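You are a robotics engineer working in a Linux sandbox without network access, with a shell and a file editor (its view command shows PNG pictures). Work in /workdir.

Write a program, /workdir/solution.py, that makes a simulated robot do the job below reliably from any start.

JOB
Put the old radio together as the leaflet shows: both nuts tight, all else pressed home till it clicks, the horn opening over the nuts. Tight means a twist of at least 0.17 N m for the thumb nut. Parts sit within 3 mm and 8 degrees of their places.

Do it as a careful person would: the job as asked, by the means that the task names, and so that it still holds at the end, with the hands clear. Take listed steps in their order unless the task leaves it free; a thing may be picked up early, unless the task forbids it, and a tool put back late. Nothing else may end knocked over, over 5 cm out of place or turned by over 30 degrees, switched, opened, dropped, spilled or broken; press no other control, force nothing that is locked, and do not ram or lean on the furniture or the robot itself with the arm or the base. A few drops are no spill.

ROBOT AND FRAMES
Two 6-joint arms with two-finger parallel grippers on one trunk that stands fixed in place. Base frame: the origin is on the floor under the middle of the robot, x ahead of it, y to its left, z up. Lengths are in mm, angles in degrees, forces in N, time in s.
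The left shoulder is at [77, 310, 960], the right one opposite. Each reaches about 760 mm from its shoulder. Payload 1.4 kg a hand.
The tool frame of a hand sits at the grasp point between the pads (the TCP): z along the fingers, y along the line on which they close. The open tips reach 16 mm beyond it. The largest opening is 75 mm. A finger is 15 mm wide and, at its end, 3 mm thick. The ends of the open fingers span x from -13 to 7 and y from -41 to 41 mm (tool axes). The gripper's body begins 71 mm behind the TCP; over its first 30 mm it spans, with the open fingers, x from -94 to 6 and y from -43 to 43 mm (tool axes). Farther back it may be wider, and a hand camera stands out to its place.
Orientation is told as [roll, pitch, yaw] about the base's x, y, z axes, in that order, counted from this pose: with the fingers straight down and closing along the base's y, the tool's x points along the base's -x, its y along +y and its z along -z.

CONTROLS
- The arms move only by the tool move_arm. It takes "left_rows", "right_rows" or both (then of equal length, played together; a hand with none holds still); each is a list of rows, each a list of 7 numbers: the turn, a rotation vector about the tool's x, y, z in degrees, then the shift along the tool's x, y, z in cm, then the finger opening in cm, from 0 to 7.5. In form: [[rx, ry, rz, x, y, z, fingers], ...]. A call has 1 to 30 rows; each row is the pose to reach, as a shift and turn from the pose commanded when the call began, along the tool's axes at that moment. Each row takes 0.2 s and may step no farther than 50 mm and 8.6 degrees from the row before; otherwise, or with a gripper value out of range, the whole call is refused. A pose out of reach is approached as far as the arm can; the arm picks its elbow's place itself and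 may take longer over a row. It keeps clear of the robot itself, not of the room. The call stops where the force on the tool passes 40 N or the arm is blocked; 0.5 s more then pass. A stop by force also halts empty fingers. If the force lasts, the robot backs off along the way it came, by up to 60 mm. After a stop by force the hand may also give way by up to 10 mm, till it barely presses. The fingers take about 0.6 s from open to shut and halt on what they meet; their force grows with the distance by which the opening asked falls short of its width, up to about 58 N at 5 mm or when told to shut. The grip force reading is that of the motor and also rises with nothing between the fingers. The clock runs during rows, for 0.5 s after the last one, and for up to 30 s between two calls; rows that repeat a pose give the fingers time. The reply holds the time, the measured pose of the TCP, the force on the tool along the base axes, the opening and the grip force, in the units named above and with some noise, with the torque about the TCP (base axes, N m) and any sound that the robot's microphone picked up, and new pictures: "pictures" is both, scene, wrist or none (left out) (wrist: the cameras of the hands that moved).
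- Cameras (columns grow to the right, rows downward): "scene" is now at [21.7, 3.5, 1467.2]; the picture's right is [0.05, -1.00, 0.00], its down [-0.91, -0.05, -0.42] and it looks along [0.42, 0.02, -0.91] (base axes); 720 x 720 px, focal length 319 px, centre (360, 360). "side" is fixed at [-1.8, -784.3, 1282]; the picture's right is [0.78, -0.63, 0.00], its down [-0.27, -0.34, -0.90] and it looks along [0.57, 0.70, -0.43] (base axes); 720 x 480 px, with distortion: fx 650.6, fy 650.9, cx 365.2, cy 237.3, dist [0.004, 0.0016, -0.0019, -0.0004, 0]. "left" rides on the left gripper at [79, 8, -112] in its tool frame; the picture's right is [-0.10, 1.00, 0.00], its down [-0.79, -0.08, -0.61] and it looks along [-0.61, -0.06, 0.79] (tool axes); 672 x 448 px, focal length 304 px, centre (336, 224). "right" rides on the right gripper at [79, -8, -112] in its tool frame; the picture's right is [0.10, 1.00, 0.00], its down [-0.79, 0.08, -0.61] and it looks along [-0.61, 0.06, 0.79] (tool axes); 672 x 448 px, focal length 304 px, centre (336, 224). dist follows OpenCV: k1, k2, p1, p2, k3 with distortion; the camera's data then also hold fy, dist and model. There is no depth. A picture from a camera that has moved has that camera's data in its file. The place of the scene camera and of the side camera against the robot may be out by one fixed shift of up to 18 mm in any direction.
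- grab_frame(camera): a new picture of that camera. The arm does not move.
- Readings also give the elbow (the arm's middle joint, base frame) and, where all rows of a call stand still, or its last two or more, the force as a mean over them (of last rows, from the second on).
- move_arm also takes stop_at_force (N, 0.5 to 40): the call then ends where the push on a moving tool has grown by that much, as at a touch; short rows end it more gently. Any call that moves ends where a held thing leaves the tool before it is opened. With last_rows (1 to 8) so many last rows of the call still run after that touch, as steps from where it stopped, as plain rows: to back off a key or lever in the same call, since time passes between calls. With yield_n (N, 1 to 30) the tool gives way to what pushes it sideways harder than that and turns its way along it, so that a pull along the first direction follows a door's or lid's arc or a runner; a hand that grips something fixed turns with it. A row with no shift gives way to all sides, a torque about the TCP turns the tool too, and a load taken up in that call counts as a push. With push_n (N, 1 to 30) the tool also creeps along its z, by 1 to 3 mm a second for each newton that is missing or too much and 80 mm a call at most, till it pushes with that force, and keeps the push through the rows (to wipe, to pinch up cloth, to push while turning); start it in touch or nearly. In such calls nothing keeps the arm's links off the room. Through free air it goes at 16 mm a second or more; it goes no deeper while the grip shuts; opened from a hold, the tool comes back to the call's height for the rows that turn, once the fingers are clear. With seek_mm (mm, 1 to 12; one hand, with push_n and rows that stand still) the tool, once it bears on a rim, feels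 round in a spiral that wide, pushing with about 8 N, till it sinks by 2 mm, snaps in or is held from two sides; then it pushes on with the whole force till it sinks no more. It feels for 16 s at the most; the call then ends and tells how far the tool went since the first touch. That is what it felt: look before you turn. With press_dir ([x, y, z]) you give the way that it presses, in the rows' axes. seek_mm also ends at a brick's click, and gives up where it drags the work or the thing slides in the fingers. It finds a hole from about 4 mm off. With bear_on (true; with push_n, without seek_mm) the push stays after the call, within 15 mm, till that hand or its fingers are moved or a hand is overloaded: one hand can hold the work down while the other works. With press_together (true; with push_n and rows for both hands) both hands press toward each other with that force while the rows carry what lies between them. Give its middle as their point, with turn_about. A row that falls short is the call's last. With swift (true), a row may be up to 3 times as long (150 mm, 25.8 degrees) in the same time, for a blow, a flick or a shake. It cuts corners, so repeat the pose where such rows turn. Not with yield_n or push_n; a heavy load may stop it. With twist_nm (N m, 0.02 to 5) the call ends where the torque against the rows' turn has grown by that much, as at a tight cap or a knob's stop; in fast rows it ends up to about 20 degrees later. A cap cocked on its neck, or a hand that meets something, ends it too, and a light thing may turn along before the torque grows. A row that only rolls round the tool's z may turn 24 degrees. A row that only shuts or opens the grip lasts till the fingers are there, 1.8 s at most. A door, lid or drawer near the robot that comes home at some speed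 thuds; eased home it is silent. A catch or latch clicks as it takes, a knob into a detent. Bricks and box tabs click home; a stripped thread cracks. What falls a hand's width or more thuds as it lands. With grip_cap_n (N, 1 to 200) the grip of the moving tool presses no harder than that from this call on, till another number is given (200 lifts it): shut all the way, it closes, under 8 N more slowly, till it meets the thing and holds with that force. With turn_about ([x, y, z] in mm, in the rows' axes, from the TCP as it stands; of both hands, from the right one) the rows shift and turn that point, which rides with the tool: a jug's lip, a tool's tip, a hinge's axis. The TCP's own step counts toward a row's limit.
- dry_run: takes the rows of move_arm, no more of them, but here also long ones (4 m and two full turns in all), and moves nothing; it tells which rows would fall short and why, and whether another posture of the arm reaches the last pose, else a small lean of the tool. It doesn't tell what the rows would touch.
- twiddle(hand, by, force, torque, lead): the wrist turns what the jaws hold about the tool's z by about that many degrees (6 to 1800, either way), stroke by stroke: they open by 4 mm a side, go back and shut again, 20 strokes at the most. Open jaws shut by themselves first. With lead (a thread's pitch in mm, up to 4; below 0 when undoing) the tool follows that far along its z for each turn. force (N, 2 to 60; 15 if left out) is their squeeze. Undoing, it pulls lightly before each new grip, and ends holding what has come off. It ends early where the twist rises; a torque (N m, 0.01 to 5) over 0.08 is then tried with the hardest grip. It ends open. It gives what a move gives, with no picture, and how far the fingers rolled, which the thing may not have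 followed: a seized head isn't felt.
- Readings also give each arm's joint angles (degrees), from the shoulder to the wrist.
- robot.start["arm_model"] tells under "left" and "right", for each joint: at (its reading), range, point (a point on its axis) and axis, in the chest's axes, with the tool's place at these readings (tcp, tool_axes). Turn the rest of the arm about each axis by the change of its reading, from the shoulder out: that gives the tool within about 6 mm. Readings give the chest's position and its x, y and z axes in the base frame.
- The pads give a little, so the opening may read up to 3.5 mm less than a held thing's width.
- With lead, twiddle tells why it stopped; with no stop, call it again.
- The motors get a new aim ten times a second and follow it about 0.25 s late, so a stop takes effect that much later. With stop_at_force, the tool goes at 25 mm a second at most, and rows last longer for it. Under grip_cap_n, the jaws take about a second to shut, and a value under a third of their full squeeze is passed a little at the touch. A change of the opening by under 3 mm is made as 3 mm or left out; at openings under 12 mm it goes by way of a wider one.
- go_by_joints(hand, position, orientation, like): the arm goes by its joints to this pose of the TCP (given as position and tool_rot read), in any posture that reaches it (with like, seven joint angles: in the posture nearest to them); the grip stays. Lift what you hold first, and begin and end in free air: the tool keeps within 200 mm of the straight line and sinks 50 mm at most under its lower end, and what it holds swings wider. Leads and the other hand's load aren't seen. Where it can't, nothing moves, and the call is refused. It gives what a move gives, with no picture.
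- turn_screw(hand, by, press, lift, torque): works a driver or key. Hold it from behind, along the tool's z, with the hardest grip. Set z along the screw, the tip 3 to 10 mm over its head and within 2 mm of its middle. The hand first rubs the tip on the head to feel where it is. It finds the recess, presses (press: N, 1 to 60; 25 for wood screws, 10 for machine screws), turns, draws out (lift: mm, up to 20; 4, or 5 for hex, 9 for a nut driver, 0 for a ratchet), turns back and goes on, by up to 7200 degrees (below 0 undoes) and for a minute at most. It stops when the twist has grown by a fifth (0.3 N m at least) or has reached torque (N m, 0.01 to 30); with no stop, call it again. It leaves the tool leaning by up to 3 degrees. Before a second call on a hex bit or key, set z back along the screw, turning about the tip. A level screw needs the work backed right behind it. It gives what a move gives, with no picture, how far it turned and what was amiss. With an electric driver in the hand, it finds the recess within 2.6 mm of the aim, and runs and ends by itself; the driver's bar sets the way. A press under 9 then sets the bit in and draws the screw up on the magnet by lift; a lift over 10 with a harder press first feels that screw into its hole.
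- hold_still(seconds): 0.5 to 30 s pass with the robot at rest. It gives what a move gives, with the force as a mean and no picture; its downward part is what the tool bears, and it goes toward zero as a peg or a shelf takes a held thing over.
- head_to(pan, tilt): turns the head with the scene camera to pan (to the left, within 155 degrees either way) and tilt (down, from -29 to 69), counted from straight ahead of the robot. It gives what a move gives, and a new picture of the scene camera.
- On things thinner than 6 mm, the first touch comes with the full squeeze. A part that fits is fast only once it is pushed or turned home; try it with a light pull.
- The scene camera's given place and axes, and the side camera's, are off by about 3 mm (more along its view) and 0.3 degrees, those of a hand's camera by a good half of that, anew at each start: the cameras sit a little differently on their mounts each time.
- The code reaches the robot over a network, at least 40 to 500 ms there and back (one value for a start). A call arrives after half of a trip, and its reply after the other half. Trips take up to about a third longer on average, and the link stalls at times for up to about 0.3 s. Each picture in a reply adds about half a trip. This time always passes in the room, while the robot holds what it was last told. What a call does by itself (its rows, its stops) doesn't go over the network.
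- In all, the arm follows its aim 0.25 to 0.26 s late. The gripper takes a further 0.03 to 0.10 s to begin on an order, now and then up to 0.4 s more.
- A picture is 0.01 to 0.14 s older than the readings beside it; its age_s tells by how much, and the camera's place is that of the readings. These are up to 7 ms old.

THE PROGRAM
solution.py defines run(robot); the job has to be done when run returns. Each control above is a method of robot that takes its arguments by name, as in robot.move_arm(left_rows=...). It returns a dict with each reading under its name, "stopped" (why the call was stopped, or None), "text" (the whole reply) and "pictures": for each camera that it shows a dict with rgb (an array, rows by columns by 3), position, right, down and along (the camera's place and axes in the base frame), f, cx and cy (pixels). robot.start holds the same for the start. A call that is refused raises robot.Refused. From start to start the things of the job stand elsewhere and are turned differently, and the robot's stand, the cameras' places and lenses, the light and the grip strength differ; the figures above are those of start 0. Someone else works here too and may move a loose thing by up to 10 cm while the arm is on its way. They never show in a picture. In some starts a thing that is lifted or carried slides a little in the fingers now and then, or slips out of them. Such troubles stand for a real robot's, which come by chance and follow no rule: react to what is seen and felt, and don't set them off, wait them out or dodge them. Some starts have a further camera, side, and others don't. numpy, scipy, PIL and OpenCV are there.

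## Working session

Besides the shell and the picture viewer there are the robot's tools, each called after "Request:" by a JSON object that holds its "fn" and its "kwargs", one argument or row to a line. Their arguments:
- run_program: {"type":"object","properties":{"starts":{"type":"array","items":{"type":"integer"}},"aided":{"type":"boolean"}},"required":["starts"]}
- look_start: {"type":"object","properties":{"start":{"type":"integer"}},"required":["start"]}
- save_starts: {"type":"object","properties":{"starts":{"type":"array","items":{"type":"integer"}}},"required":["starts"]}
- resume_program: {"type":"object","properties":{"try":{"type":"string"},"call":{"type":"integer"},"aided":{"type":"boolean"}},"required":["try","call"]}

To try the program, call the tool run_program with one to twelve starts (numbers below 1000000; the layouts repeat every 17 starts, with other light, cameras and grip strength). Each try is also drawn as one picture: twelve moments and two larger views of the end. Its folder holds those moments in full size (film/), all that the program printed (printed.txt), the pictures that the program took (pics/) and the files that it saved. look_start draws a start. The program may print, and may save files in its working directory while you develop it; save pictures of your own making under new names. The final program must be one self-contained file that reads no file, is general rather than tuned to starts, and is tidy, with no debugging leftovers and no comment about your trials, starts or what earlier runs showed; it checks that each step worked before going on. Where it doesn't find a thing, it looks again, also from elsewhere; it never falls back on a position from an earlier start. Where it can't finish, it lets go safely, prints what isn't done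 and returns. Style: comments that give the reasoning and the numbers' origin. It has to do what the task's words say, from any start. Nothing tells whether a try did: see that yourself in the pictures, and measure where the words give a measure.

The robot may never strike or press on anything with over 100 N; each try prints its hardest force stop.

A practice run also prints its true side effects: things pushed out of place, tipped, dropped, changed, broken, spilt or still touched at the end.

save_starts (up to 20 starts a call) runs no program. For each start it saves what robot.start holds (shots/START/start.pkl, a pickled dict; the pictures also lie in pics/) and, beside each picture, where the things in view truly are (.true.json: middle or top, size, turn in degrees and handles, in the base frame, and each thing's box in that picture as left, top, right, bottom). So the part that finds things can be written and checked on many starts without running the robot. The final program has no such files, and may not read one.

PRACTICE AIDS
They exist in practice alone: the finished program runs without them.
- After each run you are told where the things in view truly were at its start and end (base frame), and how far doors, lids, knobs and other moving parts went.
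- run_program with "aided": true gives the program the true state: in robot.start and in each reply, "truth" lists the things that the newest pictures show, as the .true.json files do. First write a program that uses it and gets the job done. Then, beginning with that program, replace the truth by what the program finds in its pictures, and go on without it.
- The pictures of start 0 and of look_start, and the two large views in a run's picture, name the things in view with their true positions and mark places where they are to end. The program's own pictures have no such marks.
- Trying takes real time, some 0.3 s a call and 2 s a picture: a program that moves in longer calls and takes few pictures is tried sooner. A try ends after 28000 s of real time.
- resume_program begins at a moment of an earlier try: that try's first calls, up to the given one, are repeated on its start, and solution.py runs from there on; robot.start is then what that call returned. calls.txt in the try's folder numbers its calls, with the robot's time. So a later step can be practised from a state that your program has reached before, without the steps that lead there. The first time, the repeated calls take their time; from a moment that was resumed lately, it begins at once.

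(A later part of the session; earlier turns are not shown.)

```bash
cd /workdir; sed -n 1,340p src/g_work.py
```

```text
# ---------------------------------------------------------------------------------------------
# The work.
# ---------------------------------------------------------------------------------------------

# A part finds its hole from a good mm off, and the cameras aim about as well. So it is tried at
# the points of a honeycomb round the aim, the nearest first.
SPOTS = np.vstack([(0, 0)] + [
    radius * carry(turn(Z, first + np.array([0, 180, 60, 240, 120, 300])), X)[:, :2]
    for radius, first in ((1.7, 0), (2.9, 30), (3.4, 0))])
# It hovers this far over the rim and is sent this far past it.
HOVER, PLUNGE = 3, 8.5
# A nut bites 6.5 mm above its seat and goes down by 1 mm a turn. It needs 0.17 N m, and the
# wrist's friction may add some tenths to the reading.
THREAD, TIGHT = 6.5, 0.45
# A part is given up after so many setbacks.
PATIENCE = 7
# A picture that shows nothing of use may leave a fit without data, which is a setback as well.
TROUBLES = (Setback, ValueError, IndexError, cv2.error)


class Worker:
    def __init__(self, robot):
        self.robot, self.bench = robot, Bench()
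        self.arms = [Arm(robot, "left"), Arm(robot, "right")]
        self.planner, self.posts = Planner(self.bench, self.arms), []

    # ----- Getting ready

    def get_ready(self):
        for arm in self.arms:
            # The hands start high above the table and only draw farther off.
            arm.travel(np.linspace(arm.q, arm.parked, 30))
        for pan, tilt in [(0, 56), (0, 45), (15, 62), (-15, 62)]:
            picture = self.robot.head_to(pan=pan, tilt=tilt)["pictures"]["scene"]
            if self.bench.first_sight(picture):
                break
        else:
            raise Setback("the cabinet is not to be seen")
        self.bench.survey(picture)
        TRACE("survey", self.bench, picture)
        for arm in self.arms:
            self.calibrate(arm)

    def viewpoints(self, arm, centre, nearest, farthest, aside=0, askance=0, count=3000):
        """Joint angles, well clear of everything, at which the hand's camera looks at `centre`.

        aside:   how many mm to the left or right of it they may look instead.
        askance: how many degrees to a side of the picture it may show.
        Gives also by how many degrees each line of sight slants.
        """
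        yaw, tilt, lean, aside, askance, far = self.planner.random.uniform(
            (-130, -70, -35, -aside, -askance, nearest), (130, 40, 35, aside, askance, farthest),
            (count, 6)).T
        tools = turn(Z, yaw) @ turn(Y, tilt) @ turn(X, lean) @ FINGERS_DOWN
        # Off the picture's middle, by 18 degrees or to one side, the fingers do not hide it.
        sight = carry(tools @ turn(Y, -20 - 0.6 * np.abs(askance)) @ turn(X, askance), Z)
        tools[:, :3, 3] = (centre + np.outer(aside, Y) - sight * far[:, None]
                           - carry(tools, arm.mount[:3, 3]))
        q, slant = arm.joints(tools), angle(sight, -Z)
        some = (arm.slack(q) > 8) & (slant < 60 + np.abs(askance) / 3)
        centres, radii = arm.balls(q[some], 75)
        some[some] = self.bench.clearance(centres, radii + 20) > 20
        return q[some], slant[some]

    def calibrate(self, arm):
        """Finds the joints' offsets and the camera's seat from views of the cabinet."""
        bench, sightings = self.bench, []
        views = self.viewpoints(arm, bench.cabinet[:3, 3], 220, 340, 80)[0]
        # The task's figures: joints up to 6 degrees off, the head camera up to 18 mm, a hand's
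        # camera about 2 mm and 0.2 degrees. Play and sag blur each view by 0.15 degrees, 0.7 mm.
        spread, start = np.repeat([3.0, 12, 2, 0.2], (6, 3, 3, 3)), arm.errors.copy()
        blur = np.diag(np.repeat([0.15, 0.7], 3) ** 2)

        def miss(errors, q, camera):
            off = inv(arm.camera(q, errors)) @ camera
            return np.concatenate([turn_of(off), off[..., :3, 3]], -1)

        def misses(errors):
            return np.concatenate([(errors - start) / spread] + [
                root @ miss(errors, q, camera) for q, camera, root in sightings])

        unsure = np.diag(spread ** 2)
        for _ in range(min(16, len(views))):
            slopes = np.stack([miss(arm.errors + 0.1 * step, views, arm.camera(views)) / 0.1
                               for step in np.eye(15)], -1)
            doubts = slopes @ unsure @ np.swapaxes(slopes, 1, 2)
            # The view that tells the most is next, if it is not far to go.
            k = np.argmax(np.linalg.slogdet(doubts + blur)[1] - np.abs(views - arm.q).max(1) / 60)
            goal, views = views[k], np.delete(views, k, 0)
            degrees = np.clip(2 * np.sqrt(np.diag(doubts[k])[:3].max()), 0.6, 4.5)
            try:
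                self.go(arm, goal, spare=5 * degrees)
            except Setback:
                continue
            view = bench.look(arm)
            T, found, weight = bench.find_cabinet(view, arm, degrees)
            TRACE("calibration", view, CABINET, T, found, degrees)
            if found > 0.62:
                root = np.linalg.inv(np.linalg.cholesky(np.linalg.inv(weight) + blur))
                sightings.append((arm.q, bench.cabinet @ inv(T) @ view.T, root))
                solution = least_squares(misses, arm.errors, loss="soft_l1", f_scale=2)
                arm.errors, unsure = solution.x, np.linalg.inv(solution.jac.T @ solution.jac)
                TRACE("errors", arm, solution.fun[15:])
            if len(sightings) == 7:
                return
        if len(sightings) < 4:
            raise Setback(f"the {arm.name} hand's camera does not find the cabinet")

    # ----- Moving

    def go(self, arm, goal, spare=0):
        """Takes the arm through free air to these joint angles, with the other out of the way."""
        if not self.planner.other(arm).held:
            self.park(self.planner.other(arm))
        if arm.slack(goal) < -3:
            raise Setback("it is out of reach")
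        if not arm.travel(self.planner.route(arm, goal, spare)):
            raise Setback("the arm was stopped on its way")

    def park(self, arm):
        if not arm.away and not arm.travel(self.planner.route(arm, arm.parked)):
            raise Setback("the arm was stopped on its way back")

    @staticmethod
    def edge_along(arm, way):
        """Shifts the hand by `way`, or by as much of it as is within reach."""
        path = arm.joints(line(arm.tool(), shift(way) @ arm.tool(), 4))
        some = np.logical_and.accumulate(arm.slack(path) > min(-3, arm.slack(arm.q) - 1))
        if some.any():
            arm.travel(path[some], 0.4)

    # ----- Finding

    def survey(self, afresh=False):
        for arm in self.arms:
            self.park(arm)
        for thing in self.bench.things * afresh:
            thing.T = thing.known = None
        picture = self.robot.grab_frame(camera="scene")["pictures"]["scene"]
        self.bench.survey(picture)
        TRACE("survey", self.bench, picture)

    def look_at(self, point, far, slant=0, thing=None):
        """A view of a point from about so far off and so aslant, by the hand better placed for it."""
        best, marks = (np.inf, None, None), point + grid((-8, 8), (-8, 8), [3])
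        for arm in self.arms:
            views, slants = self.viewpoints(arm, point, far - 20, far + 30)
            costs = (np.abs(slants - slant) / 12 + np.abs(views - arm.q).max(1) / 50
                     - arm.side * point[1] / 200)
            if thing and len(views):
                costs += 4 * self.bench.hidden(marks, arm.camera(views)[:, :3, 3], thing).mean(1)
            if len(views) and costs.min() < best[0]:
                best = (costs.min(), arm, views[costs.argmin()])
        _, arm, goal = best
        if arm is None:
            raise Setback("no hand's camera gets a view of it")
        self.go(arm, goal)
        return arm, self.bench.look(arm)

    def inspect(self, thing):
        """Takes a close look at a thing and its neighbours. Tells whether it is really there."""
        shape, neighbours = thing.kind.shape, self.bench.neighbours(thing, 45)
        # From straight above brass glares, a tall thing hides its foot and a fallen one does not
        # show which side is up.
        steep = shape.high[2] * thing.T[2, 2] < 70 and thing.lost is None
        for slant in (22, 45) if steep else (45, 22):
            arm, view = self.look_at(thing.middle, 195 + 1.2 * shape.radius, slant, thing)
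            for other in neighbours:
                self.bench.find_loose(view, arm, other, False)
            if self.bench.find_loose(view, arm, thing, True):
                for other in neighbours:
                    if other.T is not other.known and clash(shape, thing.T, other.kind.shape, other.T):
                        other.T = None
                return True
        return False

    def suspects(self, thing, just_laid):
        """Poses in which a thing may lie, the likeliest first. It looks about as more are wanted."""
        bench = self.bench
        if just_laid:
            yield thing.T
        for _ in range(3):
            self.survey()
            poses = [T for T in (thing.T, thing.known) if T is not None]
            if thing.lost is not None:
                poses += [shift(point) @ thing.kind.rests[0] for point in bench.news]
                poses.sort(key=lambda T: np.linalg.norm(T[:3, 3] - thing.lost))
            yield from poses[:4]
        # The hands' cameras see behind what the head's cannot.
        points = bench.cabinet[:2, 3] + grid((40, -160), (0, 300, -300))
        for x, y in points if thing.lost is None else [thing.lost[:2], *points]:
            try:
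                view = self.look_at(np.array([x, y, bench.table]), 330)[1]
            except Setback:
                continue
            thing.T = None
            bench.find_things(view, [thing])
            if thing.T is not None:
                yield thing.T

    def locate(self, thing, just_laid):
        """Makes sure where a thing lies now: someone may have moved it, or it may have fallen."""
        thing.mistakes = []
        for T in self.suspects(thing, just_laid):
            if all(np.linalg.norm(carry(T, thing.kind.shape.middle) - point) > 15 for point in thing.mistakes):
                thing.T = T
                if self.inspect(thing):
                    return
                thing.mistakes.append(thing.middle)
                thing.T, thing.known = None, None if thing.known is T else thing.known
        raise Setback("it is not to be found")

    # ----- Taking and laying down

    def grasp(self, move):
        bench, arm, thing, kind = self.bench, move.arm, move.thing, move.thing.kind
        width, grip, place = kind.widths[move.grip], kind.grips[move.grip], thing.place
        thing.T, thing.known, thing.place, arm.gap = move.start, move.start, None, width + ROOM
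        self.go(arm, arm.joints(move.start @ grip @ shift(-STAND_OFF * Z)))
        view = bench.look(arm)
        cabinet = None if place is None else bench.find_socket(view, arm, place[:3, 3])
        if cabinet is not None:
            thing.T = cabinet @ inv(bench.cabinet) @ move.start
        elif not bench.confirm(view, arm, thing):
            raise Setback("it is not where it was")
        aim = thing.T @ grip
        TRACE("take", thing, inv(move.start @ grip) @ aim)
        # The joints' play swallows small corrections, so a poor arrival is made again from 12 mm.
        for back in (0.6 * STAND_OFF, 12):
            ran = arm.straight(aim @ shift(-back * Z), aim)
            off = inv(arm.tool()) @ aim
            TRACE("at grip", thing, off)
            # In free air the soft wrist ends up within 0.8 degrees of its aim.
            miss, free = np.linalg.norm(off[:3, 3] * (1, 0.5, 1)), np.linalg.norm(turn_of(off)) < 1.3
            if not (ran and free) or miss < 1.5:
                break
        if not (ran and free) or miss > 3.5:
            raise Setback("the fingers met something")
        arm.fingers(0)
        TRACE("gripped", arm, thing, width)
        if not -5 < arm.opening - width < 4.5:
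            arm.fingers(width + ROOM)
            raise Setback("the fingers did not close on it as they should")
        # The pads bring it to their middle and square to them; the rest of the miss remains.
        arm.anchor = arm.grip = shift(off[:3, 3] * (1, 0, 1)) @ turn(Y, turn_of(off)[1]) @ inv(grip)
        arm.held, arm.taken = thing, (thing.T, arm.tool())
        thing.T = thing.known = None

    def lift(self, arm):
        self.edge_along(arm, LIFT * Z)
        self.check_hold(arm)

    def check_hold(self, arm):
        """Looks how the part sits in the hand. Gives the view."""
        if not arm.loaded:
            raise Setback("it slipped out of the fingers")
        view = self.bench.look(arm)
        self.bench.find_held(view, arm)
        return view

    def lay_down(self, arm, end, planned):
        """Lays the held part at `end`. `planned` is the tool's pose for that if it has not slid."""
        bench, thing = self.bench, arm.held
        self.go(arm, arm.joints(shift(LIFT * Z) @ planned))
        self.check_hold(arm)
        level, tool = bench.level(carry(end, thing.kind.shape.middle)), end @ inv(arm.grip)
        q = arm.joints(tool)
        if arm.slack(q) < -2 or bench.clearance(*arm.balls(q, arm.opening + ROOM)) < -2:
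            # It has slid too far for that, and is let go of where it first touches.
            lowest = carry(planned @ arm.grip, thing.kind.shape.points)[:, 2].min()
            tool = shift(max(level - lowest, -2) * Z) @ planned
        # The table's height is known to some 1.5 mm. The joints' friction may once pass for a touch.
        for _ in range(2):
            if arm.straight(shift(-1.5 * Z) @ tool, speed=0.25, free=False, stop_at_force=14):
                break
        TRACE("laid", arm, arm.part @ inv(end), arm.command - arm.q)
        self.let_go(arm, ROOM)
        thing.T = thing.known = end
        usual = any(angle(end[2, :3], rest[2, :3]) < 5 for rest in thing.kind.rests[:thing.kind.usual])
        thing.lost = None if usual else end[:3, 3]
        self.edge_along(arm, -STAND_OFF * arm.tool()[:3, 2])

    @staticmethod
    def let_go(arm, room):
        arm.fingers(arm.opening + 2 + room)
        arm.held = None

    def recover(self):
        """After a setback: lays down what is held, and draws the hands off."""
        for arm in self.arms:
            if arm.loaded:
                self.lift(arm)
                self.lay_down(arm, *(self.planner.resting_place(arm) or arm.taken))
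                continue
            if arm.held:
                arm.held.lost = arm.part[:3, 3]
            if arm.gap == 0:
                self.let_go(arm, RELEASE)
            if self.bench.clearance(*arm.balls(arm.q, arm.opening)) < 15:
                self.edge_along(arm, -STAND_OFF * arm.tool()[:3, 2])

    # ----- Fitting

    @staticmethod
    def dip(arm, seat, rim, spot, depth):
        """Brings the held part over its seat, `spot` beside it, and lowers it past the rim."""
        part, wrist = arm.part, arm.links(arm.q)[1]
        ahead = unit((seat[:3, 3] - wrist[:3, 3]) * (1, 1, 0))
        # A part that misses is swept ahead as the wrist folds, so it starts a little short.
        over = shift((spot[0] - 0.5) * ahead + spot[1] * np.cross(Z, ahead) + (rim + HOVER) * Z) @ seat
        # The swing joint has 2 mm of backlash, so it always comes in from the same side.
        aside = shift(3 * unit(np.cross(Z, seat[:3, 3] - arm.base))) @ over
        raised = shift(max(over[2, 3] - part[2, 3], 0) * Z) @ part
        poses = [line(part, raised, 3), line(raised, aside, 3, 2), [aside], line(aside, over, 1.5), [over]]
        if depth:
            poses += [line(over, shift(-(HOVER + depth) * Z) @ over, 2)]
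        path = arm.reaching(np.concatenate(poses) @ inv(arm.grip))
        if not arm.follow(np.vstack([path, path[-1]]), free=not depth):
            raise Setback("the hand was stopped over the seat")

    def watch_posts(self, arm, at):
        """Two poses of the other arm from which its camera sees the held horn's plug and `at`."""
        bench, other = self.bench, self.planner.other(arm)
        views = self.viewpoints(other, at + 15 * Z, 200, 360, askance=40, count=40000)[0]
        views = views[self.planner.apart(other, *other.balls(views, 75)) > 40][:400]
        if len(views) < 2:
            raise Setback("the other hand gets no view of its place")
        other.fingers(75)
        cameras, view = other.camera(views), bench.look(other)
        eyes, free = cameras[:, :3, 3], cv2.erode(view.free, np.ones((21, 21)))

        def shown(points):
            """Which of these points would lie in each picture, and not behind its own fingers."""
            pixels = view.project(carry(view.T @ inv(cameras), points))[0]
            return view.at(free, pixels.reshape(-1, 2)).reshape(len(views), -1) > 0

        # Lines of sight to the near half of the socket's rim and to the plug above it.
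        toward = unit((eyes - at) * (1, 1, 0))
```

```bash
cd /workdir; sed -n 341,700p src/g_work.py
```

```text
        marks = np.stack([at + 27 * carry(turn(Z, degrees), toward) + height * Z
                          for degrees in (-80, 0, 80) for height in (4, 25, 45)], 1)
        clear = shown(marks) & ~bench.hidden(marks, eyes)
        clear &= self.planner.apart(other, sight_lines(marks, eyes), 0) > 1
        # The neck and the bell's rim tell how it leans.
        whole = shown(carry(arm.part, HORN.shape.hoops[::3, :3])).mean(1) + shown(carry(arm.part, HORN.shape.creases[::9, :3])).mean(1)
        costs = (6 * (~clear).mean(1) + 1.5 * (2 - whole) + np.linalg.norm(eyes - at, axis=1) / 150
                 + np.abs(angle(eyes - at, Z) - 55) / 25)
        # Depth comes from the angle between the two.
        pairs = (costs[:, None] + costs + np.abs(views[:, None] - views).max(2) / 100
                 + 60 / (1 + np.minimum(angle(eyes[:, None] - at, eyes - at), 60)))
        pair = list(np.unravel_index(pairs.argmin(), pairs.shape))
        TRACE("posts", len(views), pairs.min(), (eyes - at)[pair].tolist(), clear[pair].mean(1), whole[pair])
        return list(views[pair])

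    def sight(self, arm, place, touching=False):
        """The poses of the held part's seat and of that part, as a camera sees them together."""
        bench, other = self.bench, self.planner.other(arm)
        if not arm.loaded:
            raise Setback("it slipped out of the fingers")
        if arm.held.kind is not HORN:
            view = bench.look(arm) if touching else self.check_hold(arm)
            cabinet = bench.find_socket(view, arm, place[:3, 3])
            if cabinet is None:
                raise Setback("its place is not to be seen")
            return cabinet @ place, arm.part
        # The horn's bell hides plug and socket from the hand that holds it.
        socket, views = carry(bench.cabinet, (*place[:2, 3], 0)), []
        self.posts, other.gap = self.posts[::-1] or self.watch_posts(arm, socket), 75
        for post in self.posts:
            if np.abs(other.q - post).max() > 2:
                self.go(other, post)
            view = bench.look(other)
            view.hide_balls(*arm.balls(arm.q, arm.opening))
            cabinet = bench.find_socket(bench.without(view, arm), other, place[:3, 3])
            if cabinet is None:
                raise Setback("its place is not to be seen")
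            view = bench.without(view, other, HORN.shape, shift(socket + 5 * Z - HORN.shape.middle))
            view.T = bench.cabinet @ inv(cabinet) @ view.T
            views.append(view)
        part = bench.find_horn(views, arm)
        if part is None:
            raise Setback("its plug is not to be seen")
        return bench.cabinet @ place, part

    def line_up(self, arm, place, rim):
        """Brings the held part just over its place. Gives that place as the hand sees it."""
        for _ in range(4):
            seat, part = self.sight(arm, place)
            arm.grip = inv(arm.tool()) @ part
            if arm.held.kind.round:
                # Only its axis matters, so the hand need not turn about that.
                seat = pose(swing(part[:3, 2], seat[:3, 2])[:3, :3] @ part[:3, :3], seat[:3, 3])
            elif arm.held.kind is HORN:
                # Its plug is round, and 2 of the 8 degrees allowed spare the arm 10 mm of reach.
                seat = seat @ turn(Z, np.clip(turn_of(inv(seat) @ part)[2], -2, 2))
            miss = inv(shift((rim + HOVER) * Z) @ seat) @ part
            TRACE("line up", arm, miss, inv(self.bench.cabinet @ place) @ seat)
            q = arm.joints(shift(np.outer((0, rim), Z)) @ seat @ inv(arm.grip))
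            if self.bench.clearance(*arm.balls(q, arm.opening)).min() < -4:
                raise Setback("it sits so in the fingers that they would hit the radio")
            if np.linalg.norm(miss[:3, 3] * (1, 1, 0.5)) < 3.5 and np.linalg.norm(turn_of(miss)) < 2:
                break
            self.dip(arm, seat, rim, (0, 0), 0)
        return seat

    def depth(self, arm, place, rim):
        """How far past the rim a camera sees the held part; 0 if it has gone down beside it."""
        seat, part = self.sight(arm, place, touching=True)
        arm.grip, (*aside, height) = inv(arm.tool()) @ part, (part - seat)[:3, 3]
        TRACE("seen", (part - seat)[:3, 3] - rim * Z)
        return (rim - height) * (np.linalg.norm(aside) < 4.5 and height > -4.5)

    def plug_in(self, arm, place, rim, gently):
        """Gets the held part into its hole or onto its pins and presses it down."""
        # On the rim a part seems up to 2.6 mm low, and a valve meets its springs 3 to 5 mm down.
        # The link has no click to vouch for it, but drops all of its 11 mm.
        least = 6.5 if arm.held.kind is LINK else 2.9
        for spot in SPOTS:
            # A miss may shift it in the fingers, so it is lined up anew each time.
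            seat = self.line_up(arm, place, rim)
            TRACE("lined up", self, arm, seat, np.any(spot))
            self.dip(arm, seat, rim, spot, PLUNGE)
            TRACE("dip", arm, seat, rim, spot)
            arm.bear(pose(seat[:3, :3], [*arm.part[:2, 3], max(seat[2, 3], arm.part[2, 3] - 5)]), 2.5)
            TRACE("light", arm, seat, rim, spot)
            # Even on the rim the readings sink by 2 to 5 mm as the arm gives, so a camera decides.
            if self.depth(arm, place, rim) > least:
                self.press_home(arm, pose(seat[:3, :3], [*arm.part[:2, 3], seat[2, 3]]), gently)
                if gently or "snap" in arm.heard or self.depth(arm, place, rim) > least:
                    return
            self.dip(arm, seat, rim, (0, 0), 0)
        raise Setback("it did not find its hole")

    @staticmethod
    def press_home(arm, seat, gently):
        """Pushes with 5 N, or harder and harder till it clicks; the task names up to 30 N."""
        aim, upright = seat, seat @ inv(arm.grip)
        for force in range(5, 6 if gently else 36, 2):
            if "snap" in arm.heard or not arm.bear(aim, force):
                break
            TRACE("push", arm, seat, force)
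            # It clicks only if it stands within 2 or 3 degrees of upright. So the hand gives way
            # to the couple on it, and makes up for drifting sideways as the wrist winds up.
            seat = turn(arm.couple(force), 1, seat[:3, 3]) @ seat
            drift = (arm.strained - upright)[:3, 3] * (1, 1, 0)
            aim = pose(seat[:3, :3], aim[:3, 3] - 0.7 * drift)
        for force in (3, 0):
            arm.bear(seat, force)
        TRACE("push", arm, seat, 0)

    def stroke(self, arm, thing, nut, grip):
        """The tool's poses, degree by degree, that turn a nut as far clockwise as there is room."""
        tools = nut @ turn(Z, -np.arange(181)) @ grip
        q = arm.joints(tools[::5])
        free = (arm.slack(q) > -1) & (self.bench.clearance(*arm.balls(q, 25), thing) > -1)
        # Whole eighths of a turn, so that the fingers meet its flats again.
        span = 5 * (np.argmin(np.r_[free, False]) - 1) // 45 * 45
        if span < 45:
            raise Setback("the hand has no room to turn it")
        return tools[:span + 1]

    def start_nut(self, arm, place, rim):
        """Sets the held nut on its stud and turns it till the thread has taken it."""
        for spot in SPOTS[:9]:
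            seat = self.line_up(arm, place, rim)
            TRACE("lined up", self, arm, seat, np.any(spot))
            self.dip(arm, seat, rim, spot, 3)
            nut = pose(seat[:3, :3], arm.part[:3, 3])
            tools = self.stroke(arm, arm.held, nut, inv(arm.grip))
            arm.bear(nut, 4.5)
            TRACE("push", arm, seat, 4.5)
            path = arm.paced(arm.joints(tools), 0.9)
            for rows in np.array_split(path, 2):
                arm.aim = rows[-1]
                arm.play(arm.wound(rows, -4.5 * Z))
            TRACE("push", arm, seat, "turned", len(tools))
            # A nut that has bitten follows a pull of 6 mm by some 2 mm, as the arm gives.
            before = arm.tool()
            arm.straight(shift(6 * Z) @ before, free=False)
            TRACE("push", arm, seat, "pulled", (arm.tool() - before)[2, 3])
            if (arm.tool() - before)[2, 3] < 3.8:
                arm.straight(before, free=False)
                return len(tools)
            arm.travel(arm.joints(shift(7 * Z) @ tools[::-1]), 0.9)
        raise Setback("it does not take to its thread")

    @staticmethod
    def wring(arm, tools, slow):
        """Turns a nut along a stroke, the first `slow` degrees step by step.

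        Gives how far it went and whether it is tight.
        """
        path, at = arm.joints(tools), 0
        while at < len(path) - 1:
            if at < slow:
                at = min(at + 3, len(path) - 1)
                arm.follow(path[[at, at]], free=False)
            elif arm.travel(path[at:], free=False, twist_nm=0.15):
                at = len(path) - 1
            else:
                at = max(at, np.linalg.norm(turn_of(inv(tools) @ arm.tool()), axis=1).argmin())
                slow = at + 15
            TRACE("wring", at, arm, arm.torque, arm.reply[arm.name + "_ft_force"], arm.reply[arm.name + "_grasp_force"], arm.heard)
            if arm.torque[2] > TIGHT:
                return at, True
        return at, False

    def tighten(self, move):
        """Runs a nut down its stud, stroke by stroke, till two grips in a row find it tight."""
        bench, arm, thing = self.bench, move.arm, move.thing
        place, grip, width = inv(bench.cabinet) @ move.end, NUT.grips[move.grip], NUT.widths[move.grip]
        arm.gap, phase, tight = width + RELEASE + 2, 0, 0
        self.go(arm, arm.joints(shift(LIFT * Z) @ move.end @ grip))
        for k in range(70):
            if k % 3 == 0 or phase:
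                cabinet = bench.find_socket(bench.look(arm), arm, place[:3, 3])
                if cabinet is None:
                    raise Setback("its stud is not to be seen")
            nut = shift(max(THREAD - thing.turned / 360, 0) * Z) @ cabinet @ place
            tools = self.stroke(arm, thing, nut, grip)
            arm.straight(shift(14 * Z) @ tools[phase], tools[phase], speed=0.4)
            arm.fingers(0)
            TRACE("regrip", k, arm, inv(bench.cabinet) @ cabinet, arm.reply[arm.name + "_ft_force"])
            gripped, empty = abs(arm.opening - width) < 4, arm.opening < 4
            went, felt = self.wring(arm, tools[phase:], 15 * bool(tight)) if gripped else (0, False)
            thing.turned, phase = thing.turned + went, (phase + went) % 45
            tight = felt * (1 + (tight and went < 20))
            arm.fingers(width + RELEASE + 2)
            self.edge_along(arm, 14 * Z)
            TRACE("nut", self, arm, thing, tight)
            if not gripped:
                thing.place = None if empty else thing.place
                raise Setback("the fingers did not close on it as they should")
            if tight == 2:
                return
            back = shift(14 * Z) @ tools[:np.linalg.norm(turn_of(inv(tools) @ arm.tool()), axis=1).argmin() + 1]
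            arm.travel(arm.joints(back[::-1]), 2.2, swift=True)
        raise Setback("it does not get tight")

    def fit_in(self, move, seated):
        """Sets the held part in its place, unless it is `seated` there already, and lets go.

        Tells whether it is home, or has yet to be turned or pressed in another grip.
        """
        bench, arm, thing, kind = self.bench, move.arm, move.thing, move.thing.kind
        place, rim = inv(bench.cabinet) @ move.end, DEPTHS[bench.things.index(thing)]
        gently = kind in (LINK, NUT) or too_high(kind)[move.grip] and not seated
        arm.heard, self.posts = "", []
        if seated:
            self.press_home(arm, arm.taken[0], gently)
        else:
            self.lift(arm)
            self.go(arm, arm.joints(shift((rim + 14) * Z) @ move.end @ kind.grips[move.grip]))
            if kind is NUT:
                thing.turned = self.start_nut(arm, place, rim)
            else:
                self.plug_in(arm, place, rim, gently)
        home = kind is LINK or kind is not NUT and "snap" in arm.heard
        # Round the horn there is room, and a finger that brushed it now would tip it.
        room, back = (ROOM, STAND_OFF) if kind is HORN else (RELEASE, 30)
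        self.let_go(arm, room)
        thing.lost, thing.place = None, place
        self.edge_along(arm, back * (Z if kind is NUT else -arm.tool()[:3, 2]))
        TRACE("fitted", self, arm, thing)
        if home or gently:
            return home
        # Another grip may press it home. If that has failed too, it is taken out once more.
        if seated:
            thing.T, thing.known, thing.place = move.end, move.end, None
        raise Setback("it did not click")

    def stands_true(self, thing):
        """Whether a part that was left loose in its socket still stands within 5 degrees."""
        place, seat = thing.place, self.bench.cabinet @ thing.place
        thing.T, thing.known, thing.place = seat, seat, None
        if self.inspect(thing) and np.linalg.norm(turn_of(inv(seat) @ thing.T)) < 5:
            thing.T, thing.known, thing.place = None, None, place
        TRACE("stands", inv(seat) @ (seat if thing.T is None else thing.T))
        return thing.place is not None

    def choose(self, thing, shunned):
        """The next move: of the thing itself, or of a neighbour that lies in its way."""
        planner, own = self.planner, shunned[thing.kind]
        if thing.place is not None:
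            move = planner.seated_move(thing, own)
        else:
            moves = (planner.next_move(other, shunned[other.kind], thing) for other in planner.hindrances(thing))
            move = next(filter(None, moves), None) or planner.next_move(thing, own)
        if move is None:
            # What seems to be in the way may be a mistake.
            self.survey(afresh=True)
            raise Setback("no hand can take it as it lies")
        return move

    def mount(self, thing):
        """Gets one part from wherever it lies into its place. Tells whether that worked."""
        shunned, setbacks = {kind: np.zeros((2, len(kind.grips))) for kind in PARTS}, 0
        just_laid = False
        for _ in range(20):
            move = None
            try:
                self.recover()
                seated = thing.place is not None and (thing.kind is not HORN or self.stands_true(thing))
                if not seated:
                    self.locate(thing, just_laid)
                move, just_laid = self.choose(thing, shunned), False
                if seated and thing.kind is NUT:
                    self.tighten(move)
                    return True
                self.grasp(move)
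                if not move.final:
                    self.lift(move.arm)
                    self.lay_down(move.arm, move.end, move.end @ move.thing.kind.grips[move.grip])
                    just_laid = True
                    continue
                if self.fit_in(move, seated):
                    return True
            except TROUBLES as setback:
                print(f"{thing.kind.name}: {setback}")
                TRACE("SETBACK", setback)
                setbacks, just_laid = setbacks + (1 if move else 3), False
                if setbacks > PATIENCE:
                    break
                if move:
                    # The next try is to differ from this one.
                    grips = move.thing.kind.grips
                    off = inv(grips[move.grip]) @ grips
                    unlike = np.linalg.norm(off[:, :3, 3], axis=1) / 20 + np.linalg.norm(turn_of(off), axis=1) / 25
                    shunned[move.thing.kind][self.arms.index(move.arm)] += 1.5 * np.exp(-unlike)
        return False

    def stand_down(self):
        """Leaves both hands empty and clear of the table."""
        for _ in range(3):
            try:
                self.recover()
                for arm in self.arms:
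                    self.park(arm)
                return
            except TROUBLES as setback:
                print(f"drawing back: {setback}")
                TRACE("SETBACK", setback)


def run(robot):
    worker, done = Worker(robot), 0
    try:
        worker.get_ready()
    except Setback as setback:
        print(setback)
    else:
        # The leaflet's order is kept, so a part that fails ends the work.
        while done < len(PARTS) and worker.mount(worker.bench.things[done]):
            done += 1
    if worker.bench.cabinet is not None:
        worker.stand_down()
    left = ", ".join(kind.name for kind in PARTS[done:])
    print(f"Not fitted: {left}." if left else "The radio is put together.")
```

```bash
cd /workdir; cat dev/t9.py; time ONLY="11" python dev/t9.py 2>&1 | tail -80
```

```text
import os;os.environ['OMP_NUM_THREADS']='1';os.environ['OPENBLAS_NUM_THREADS']='1'
exec(open('/workdir/dev/lib.py').read());exec(open('/workdir/dev/replay.py').read());from par import pmap
LAST=[]
def TRACE(*a): LAST[:]=a
print({k.name:len(k.grips) for k in PARTS})
B=pickle.load(open('dev/benches.pkl','rb'));TR={d:t for d,p,t in scenes()}
def tilt(T): return angle(T[:3,2],-Z)*(1 if T[2,0]<0 else -1)
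ONLY=[int(x) for x in os.environ.get('ONLY','').split()]
def one(d):
    b=Bench();b.cabinet,b.table,b.wall,b.rim,Ts=B[d];b.wall-=10
    cab,TT=truth_poses(TR[d]);off=b.cabinet@inv(cab)
    for th,T,T2 in zip(b.things,Ts,TT): th.T=T if th.kind not in (HOLDER,) else off@T2
    arms=[Arm(_R,'left'),Arm(_R,'right')]
    for a in arms: a.errors[8]=b.table-740
    P=Planner(b,arms);s=d[-8:]+' cab %s\n'%b.cabinet[:2,3]
    for n,(th,seat) in enumerate(zip(b.things,SEATS)):
        if not ONLY or n in ONLY:
          s+='  %-12s'%th.kind.name
          for k in range(5):
            t0=time.time();m=None
            for o in P.hindrances(th): m=m or P.next_move(o,0,th)
            m=m or P.next_move(th,0);dt=time.time()-t0
            if m is None:
                s+=' NONE take %.1f fit %.1f'%(P.on_table(th,th.T).costs.min(),P.at_seat(th,b.cabinet@seat).costs.min());break
            G=m.thing.kind.grips[m.grip]
            s+=' [%s%s w%.0f %+.0f>%+.0f c%.1f(%.1f,%.1f)%s %.0fs]'%('' if m.thing is th else m.thing.kind.name+' ',m.arm.name[0].upper(),m.thing.kind.widths[m.grip],tilt(m.start@G),tilt(m.end@G),*LAST[4:7],' STAND' if not m.final and m.end[2,2]>.9 and m.thing.kind.shape.high[2]>50 else '',dt)
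            m.thing.T=m.end
            if m.final and too_high(th.kind)[m.grip]:
                th.T=None;th.place=seat;m=P.seated_move(th,0);s+=' then %s g%d z%.0f %+.0f c%.1f'%(m.arm.name[0],m.grip,th.kind.grips[m.grip][2,3],tilt(m.end@th.kind.grips[m.grip]),LAST[4]) if m else ' then NONE';break
            if m.final: break
          s+='\n'
        th.T=None;th.place=seat
    print(s,end='',flush=True)
pmap(one,[d for d in B if len(sys.argv)==1 or d[-2:] in sys.argv[1:]])
{'link': 120, 'thumb nut': 72, 'brown knob': 52, 'cream knob': 58, 'red valve': 87, 'silver valve': 87, 'gold valve': 87, 'green coil': 304, 'blue coil': 304, 'horn': 742}
_start10 cab [540.4    9.29]
  horn         [R w19 +63>-40 c26.5(4.0,1.4) STAND 12s] [R w14 -50>-50 c6.6(3.4,3.2) 0s]
_start15 cab [536.1   57.07]
  horn         [R w19 -10>+80 c25.5(2.2,2.3) STAND 13s] [R w14 -50>-50 c4.0(1.2,2.8) 0s]
_start18 cab [528.07 -47.63]
  horn         [R w14 -50>-50 c4.2(0.9,3.3) 0s]
_start19 cab [531.01  32.88]
  horn         [R w22 -12>+81 c7.6(2.0,5.6) 0s] then l g191 z47 -50 c2.6
_start20 cab [531.27 -28.8 ]
  horn         [R w22 +40>+40 c6.0(1.4,4.7) 0s] then r g191 z47 -50 c3.8
_start21 cab [594.2  -94.19]
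  horn         [R w16 +40>-50 c31.6(1.0,1.3) STAND 8s] [R w26 +77>+77 c12.1(5.7,6.4) 6s] then r g244 z150 +77 c16.6
_start22 cab [528.2  -90.87]
  horn         [R w22 +40>+40 c6.0(1.4,4.6) 0s] then r g392 z148 +40 c14.6
_start23 cab [534.94 -38.12]
  horn         [R w22 +40>+40 c6.0(1.4,4.7) 0s] then r g191 z47 -50 c5.7
_start17 cab [591.05 -35.87]
  horn         [R w19 -90>-70 c39.0(5.6,2.2) STAND 10s] [R w26 +64>+64 c12.3(6.1,6.2) 8s] then r g244 z150 +77 c16.3
_start25 cab [542.67   3.96]
  horn         [R w14 +79>-50 c26.7(4.4,0.9) STAND 9s] [R w14 -50>-50 c4.4(0.8,3.5) 0s]
_start26 cab [526.69 -14.07]
  horn         [R w14 -50>-50 c4.3(1.0,3.3) 0s]
_start24 cab [585.67  23.21]
  horn         [R w19 -61>+80 c34.8(4.0,2.3) STAND 8s] [R w26 +77>+77 c11.5(5.4,6.1) 11s] then r g244 z150 +77 c16.2
_start29 cab [532.69 -84.48]
  horn         [R w16 +50>-40 c26.5(1.3,1.1) STAND 10s] [R w22 +40>+40 c6.9(2.4,4.6) 0s] then r g392 z148 +40 c14.6
_start28 cab [580.83  63.31]
  horn         [R w14 +79>-50 c33.6(4.1,1.2) STAND 11s] [L w26 +77>+77 c11.6(5.4,6.2) 13s] then r g244 z150 +77 c16.1
_start33 cab [538.28  19.02]
  horn         [R w14 -50>-50 c4.7(1.6,3.1) 0s]
_start31 cab [542.69  55.11]
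  horn         [R w19 -18>+80 c26.7(3.2,2.5) STAND 11s] [R w14 -50>-50 c7.6(4.5,3.1) 0s]
real	1m12.200s
user	1m54.860s
sys	0m15.114s
```

```bash
cd /workdir; awk '/STEP 11/,0' runs/019_start34/log.txt | grep -E "PLAN|push|SETBACK|FITTED|RESULT|seen|lined" | cut -c1-260 | head -60; echo; awk '/STEP 11/,0' runs/019_start36/log.txt | grep -E "PLAN|push|SETBACK|FITTED|RESULT|seen|lined" | cut -c1-260 | head -60
```

```text
1895.3 PLAN horn R grip 377 at [-19.7  -0.   77.7] z [0.87, 0.0, 0.5] cost 27.2 take 1.4 put 1.8 spare
1931.6 PLAN horn R grip 370 at [-17.2  -0.   79.8] z [0.77, 0.0, -0.64] cost 18.4 take 1.2 put 1.1 spare
1974.6 PLAN horn R grip 244 at [-16.3   0.7 150.2] z [-0.5, -0.84, -0.22] cost 9.6 take 5.9 put 3.7 final
2021.0   lined up: tilt 78 eye [-109.1  -59.1  171.4] gap 27.8
2021.1 STATE lined11 call 681
2037.9   seen [-0.7 -0.2 -8.1]
2042.9     push (6,) -> [-0.4  0.7  0.3] turn [ 0.2  0.3 -0.1] F [7.9, -0.6, 4.6] T [0.09, 0.05, 0.02] lag [ 0.   0.3  0.5  3.2 -1.7 -1.7] 
2045.5     push (11,) -> [-0.5  0.2 -1.7] turn [ 0.   0.6 -0.5] F [2.4, 0.8, 9.2] T [0.3, -0.11, 0.04] lag [-0.   0.7  0.5  5.9 -2.5 -2.7] 
2048.3     push (16,) -> [-2.4 -1.  -3.9] turn [-0.5  1.5 -0.9] F [1.1, 1.9, 11.2] T [0.37, -0.2, 0.07] lag [-0.1  1.1  1.1  6.9 -3.1 -3.2] 
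2051.0     push (21,) -> [-2.7 -1.8 -6.7] turn [-0.8  2.2 -1.6] F [4.6, 1.4, 17.0] T [0.3, -0.13, 0.17] lag [-0.1  1.4  1.4  9.5 -3.3 -4.2] snap
2057.2     push (0,) -> [0.2 1.8 1.5] turn [ 0.5  1.4 -1.4] F [2.1, 1.5, -1.8] T [0.31, 0.18, 0.02] lag [-0.1 -0.1  0.3  0.1  1.2 -2. ] snap
2061.8 FITTED horn rel [-0.2 -0.5  0.2] [-0.1  0.   0.8] truth [([631.0, -162.0, 893.0], -89.0, 0)]
2061.8 RESULT 11 True

2232.3 PLAN horn R grip 722 at [-33.3  -0.2 146.4] z [0.98, -0.13, -0.16] cost 5.1 take 1.8 put 3.3 final
2290.1   lined up: tilt 80 eye [155.4  11.3 116.5] gap 22.8
2290.1 STATE lined11 call 831
2307.1   seen [ 0.3  0.8 -9.5]
2311.9     push (6,) -> [ 0.1  0.1 -1.1] turn [ 0.2  0.1 -0.1] F [-3.3, -6.2, 3.6] T [0.11, 0.02, 0.03] lag [-0.   0.4  0.4  2.3  2.1 -0. ] 
2314.7     push (11,) -> [-0.4  1.1 -2.6] turn [0.2 0.3 0.2] F [-2.0, -4.6, 6.4] T [0.12, -0.36, -0.02] lag [-0.1  0.7  0.7  4.5  3.6  0.2] 
2318.0     push (16,) -> [-0.7  0.7 -4.5] turn [-0.1  0.6  0.3] F [-0.1, 3.1, 13.3] T [0.04, 0.02, 0.04] lag [-0.1  0.9  1.2  6.4  5.2  0.5] 
2321.2     push (21,) -> [-1.7 -0.2 -6.7] turn [-0.2  0.9  0.4] F [-1.2, 1.0, 15.1] T [0.01, -0.32, -0.02] lag [-0.1  1.2  1.3  8.2  6.6  0.4] 
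2324.5     push (26,) -> [ -3.   -1.8 -10. ] turn [-0.7  1.5  0.6] F [-0.6, 0.7, 18.8] T [-0.01, -0.47, -0.02] lag [-0.1  1.3  2.1  9.4  7.9  0.2] 
2327.6     push (31,) -> [ -4.   -1.3 -13.8] turn [-0.7  2.2  1.2] F [-2.1, -5.6, 22.7] T [0.57, -0.08, 0.15] lag [ 0.   1.8  2.1 11.9  8.2 -0.3] snap
2335.9     push (0,) -> [1.7 3.4 0.4] turn [ 0.4 -0.2  0.4] F [1.7, 3.3, 0.9] T [0.01, 0.28, 0.26] lag [ 0.  -0.2  0.1  1.1 -0.4  0.6] snap
2339.4 RESULT 11 True
```

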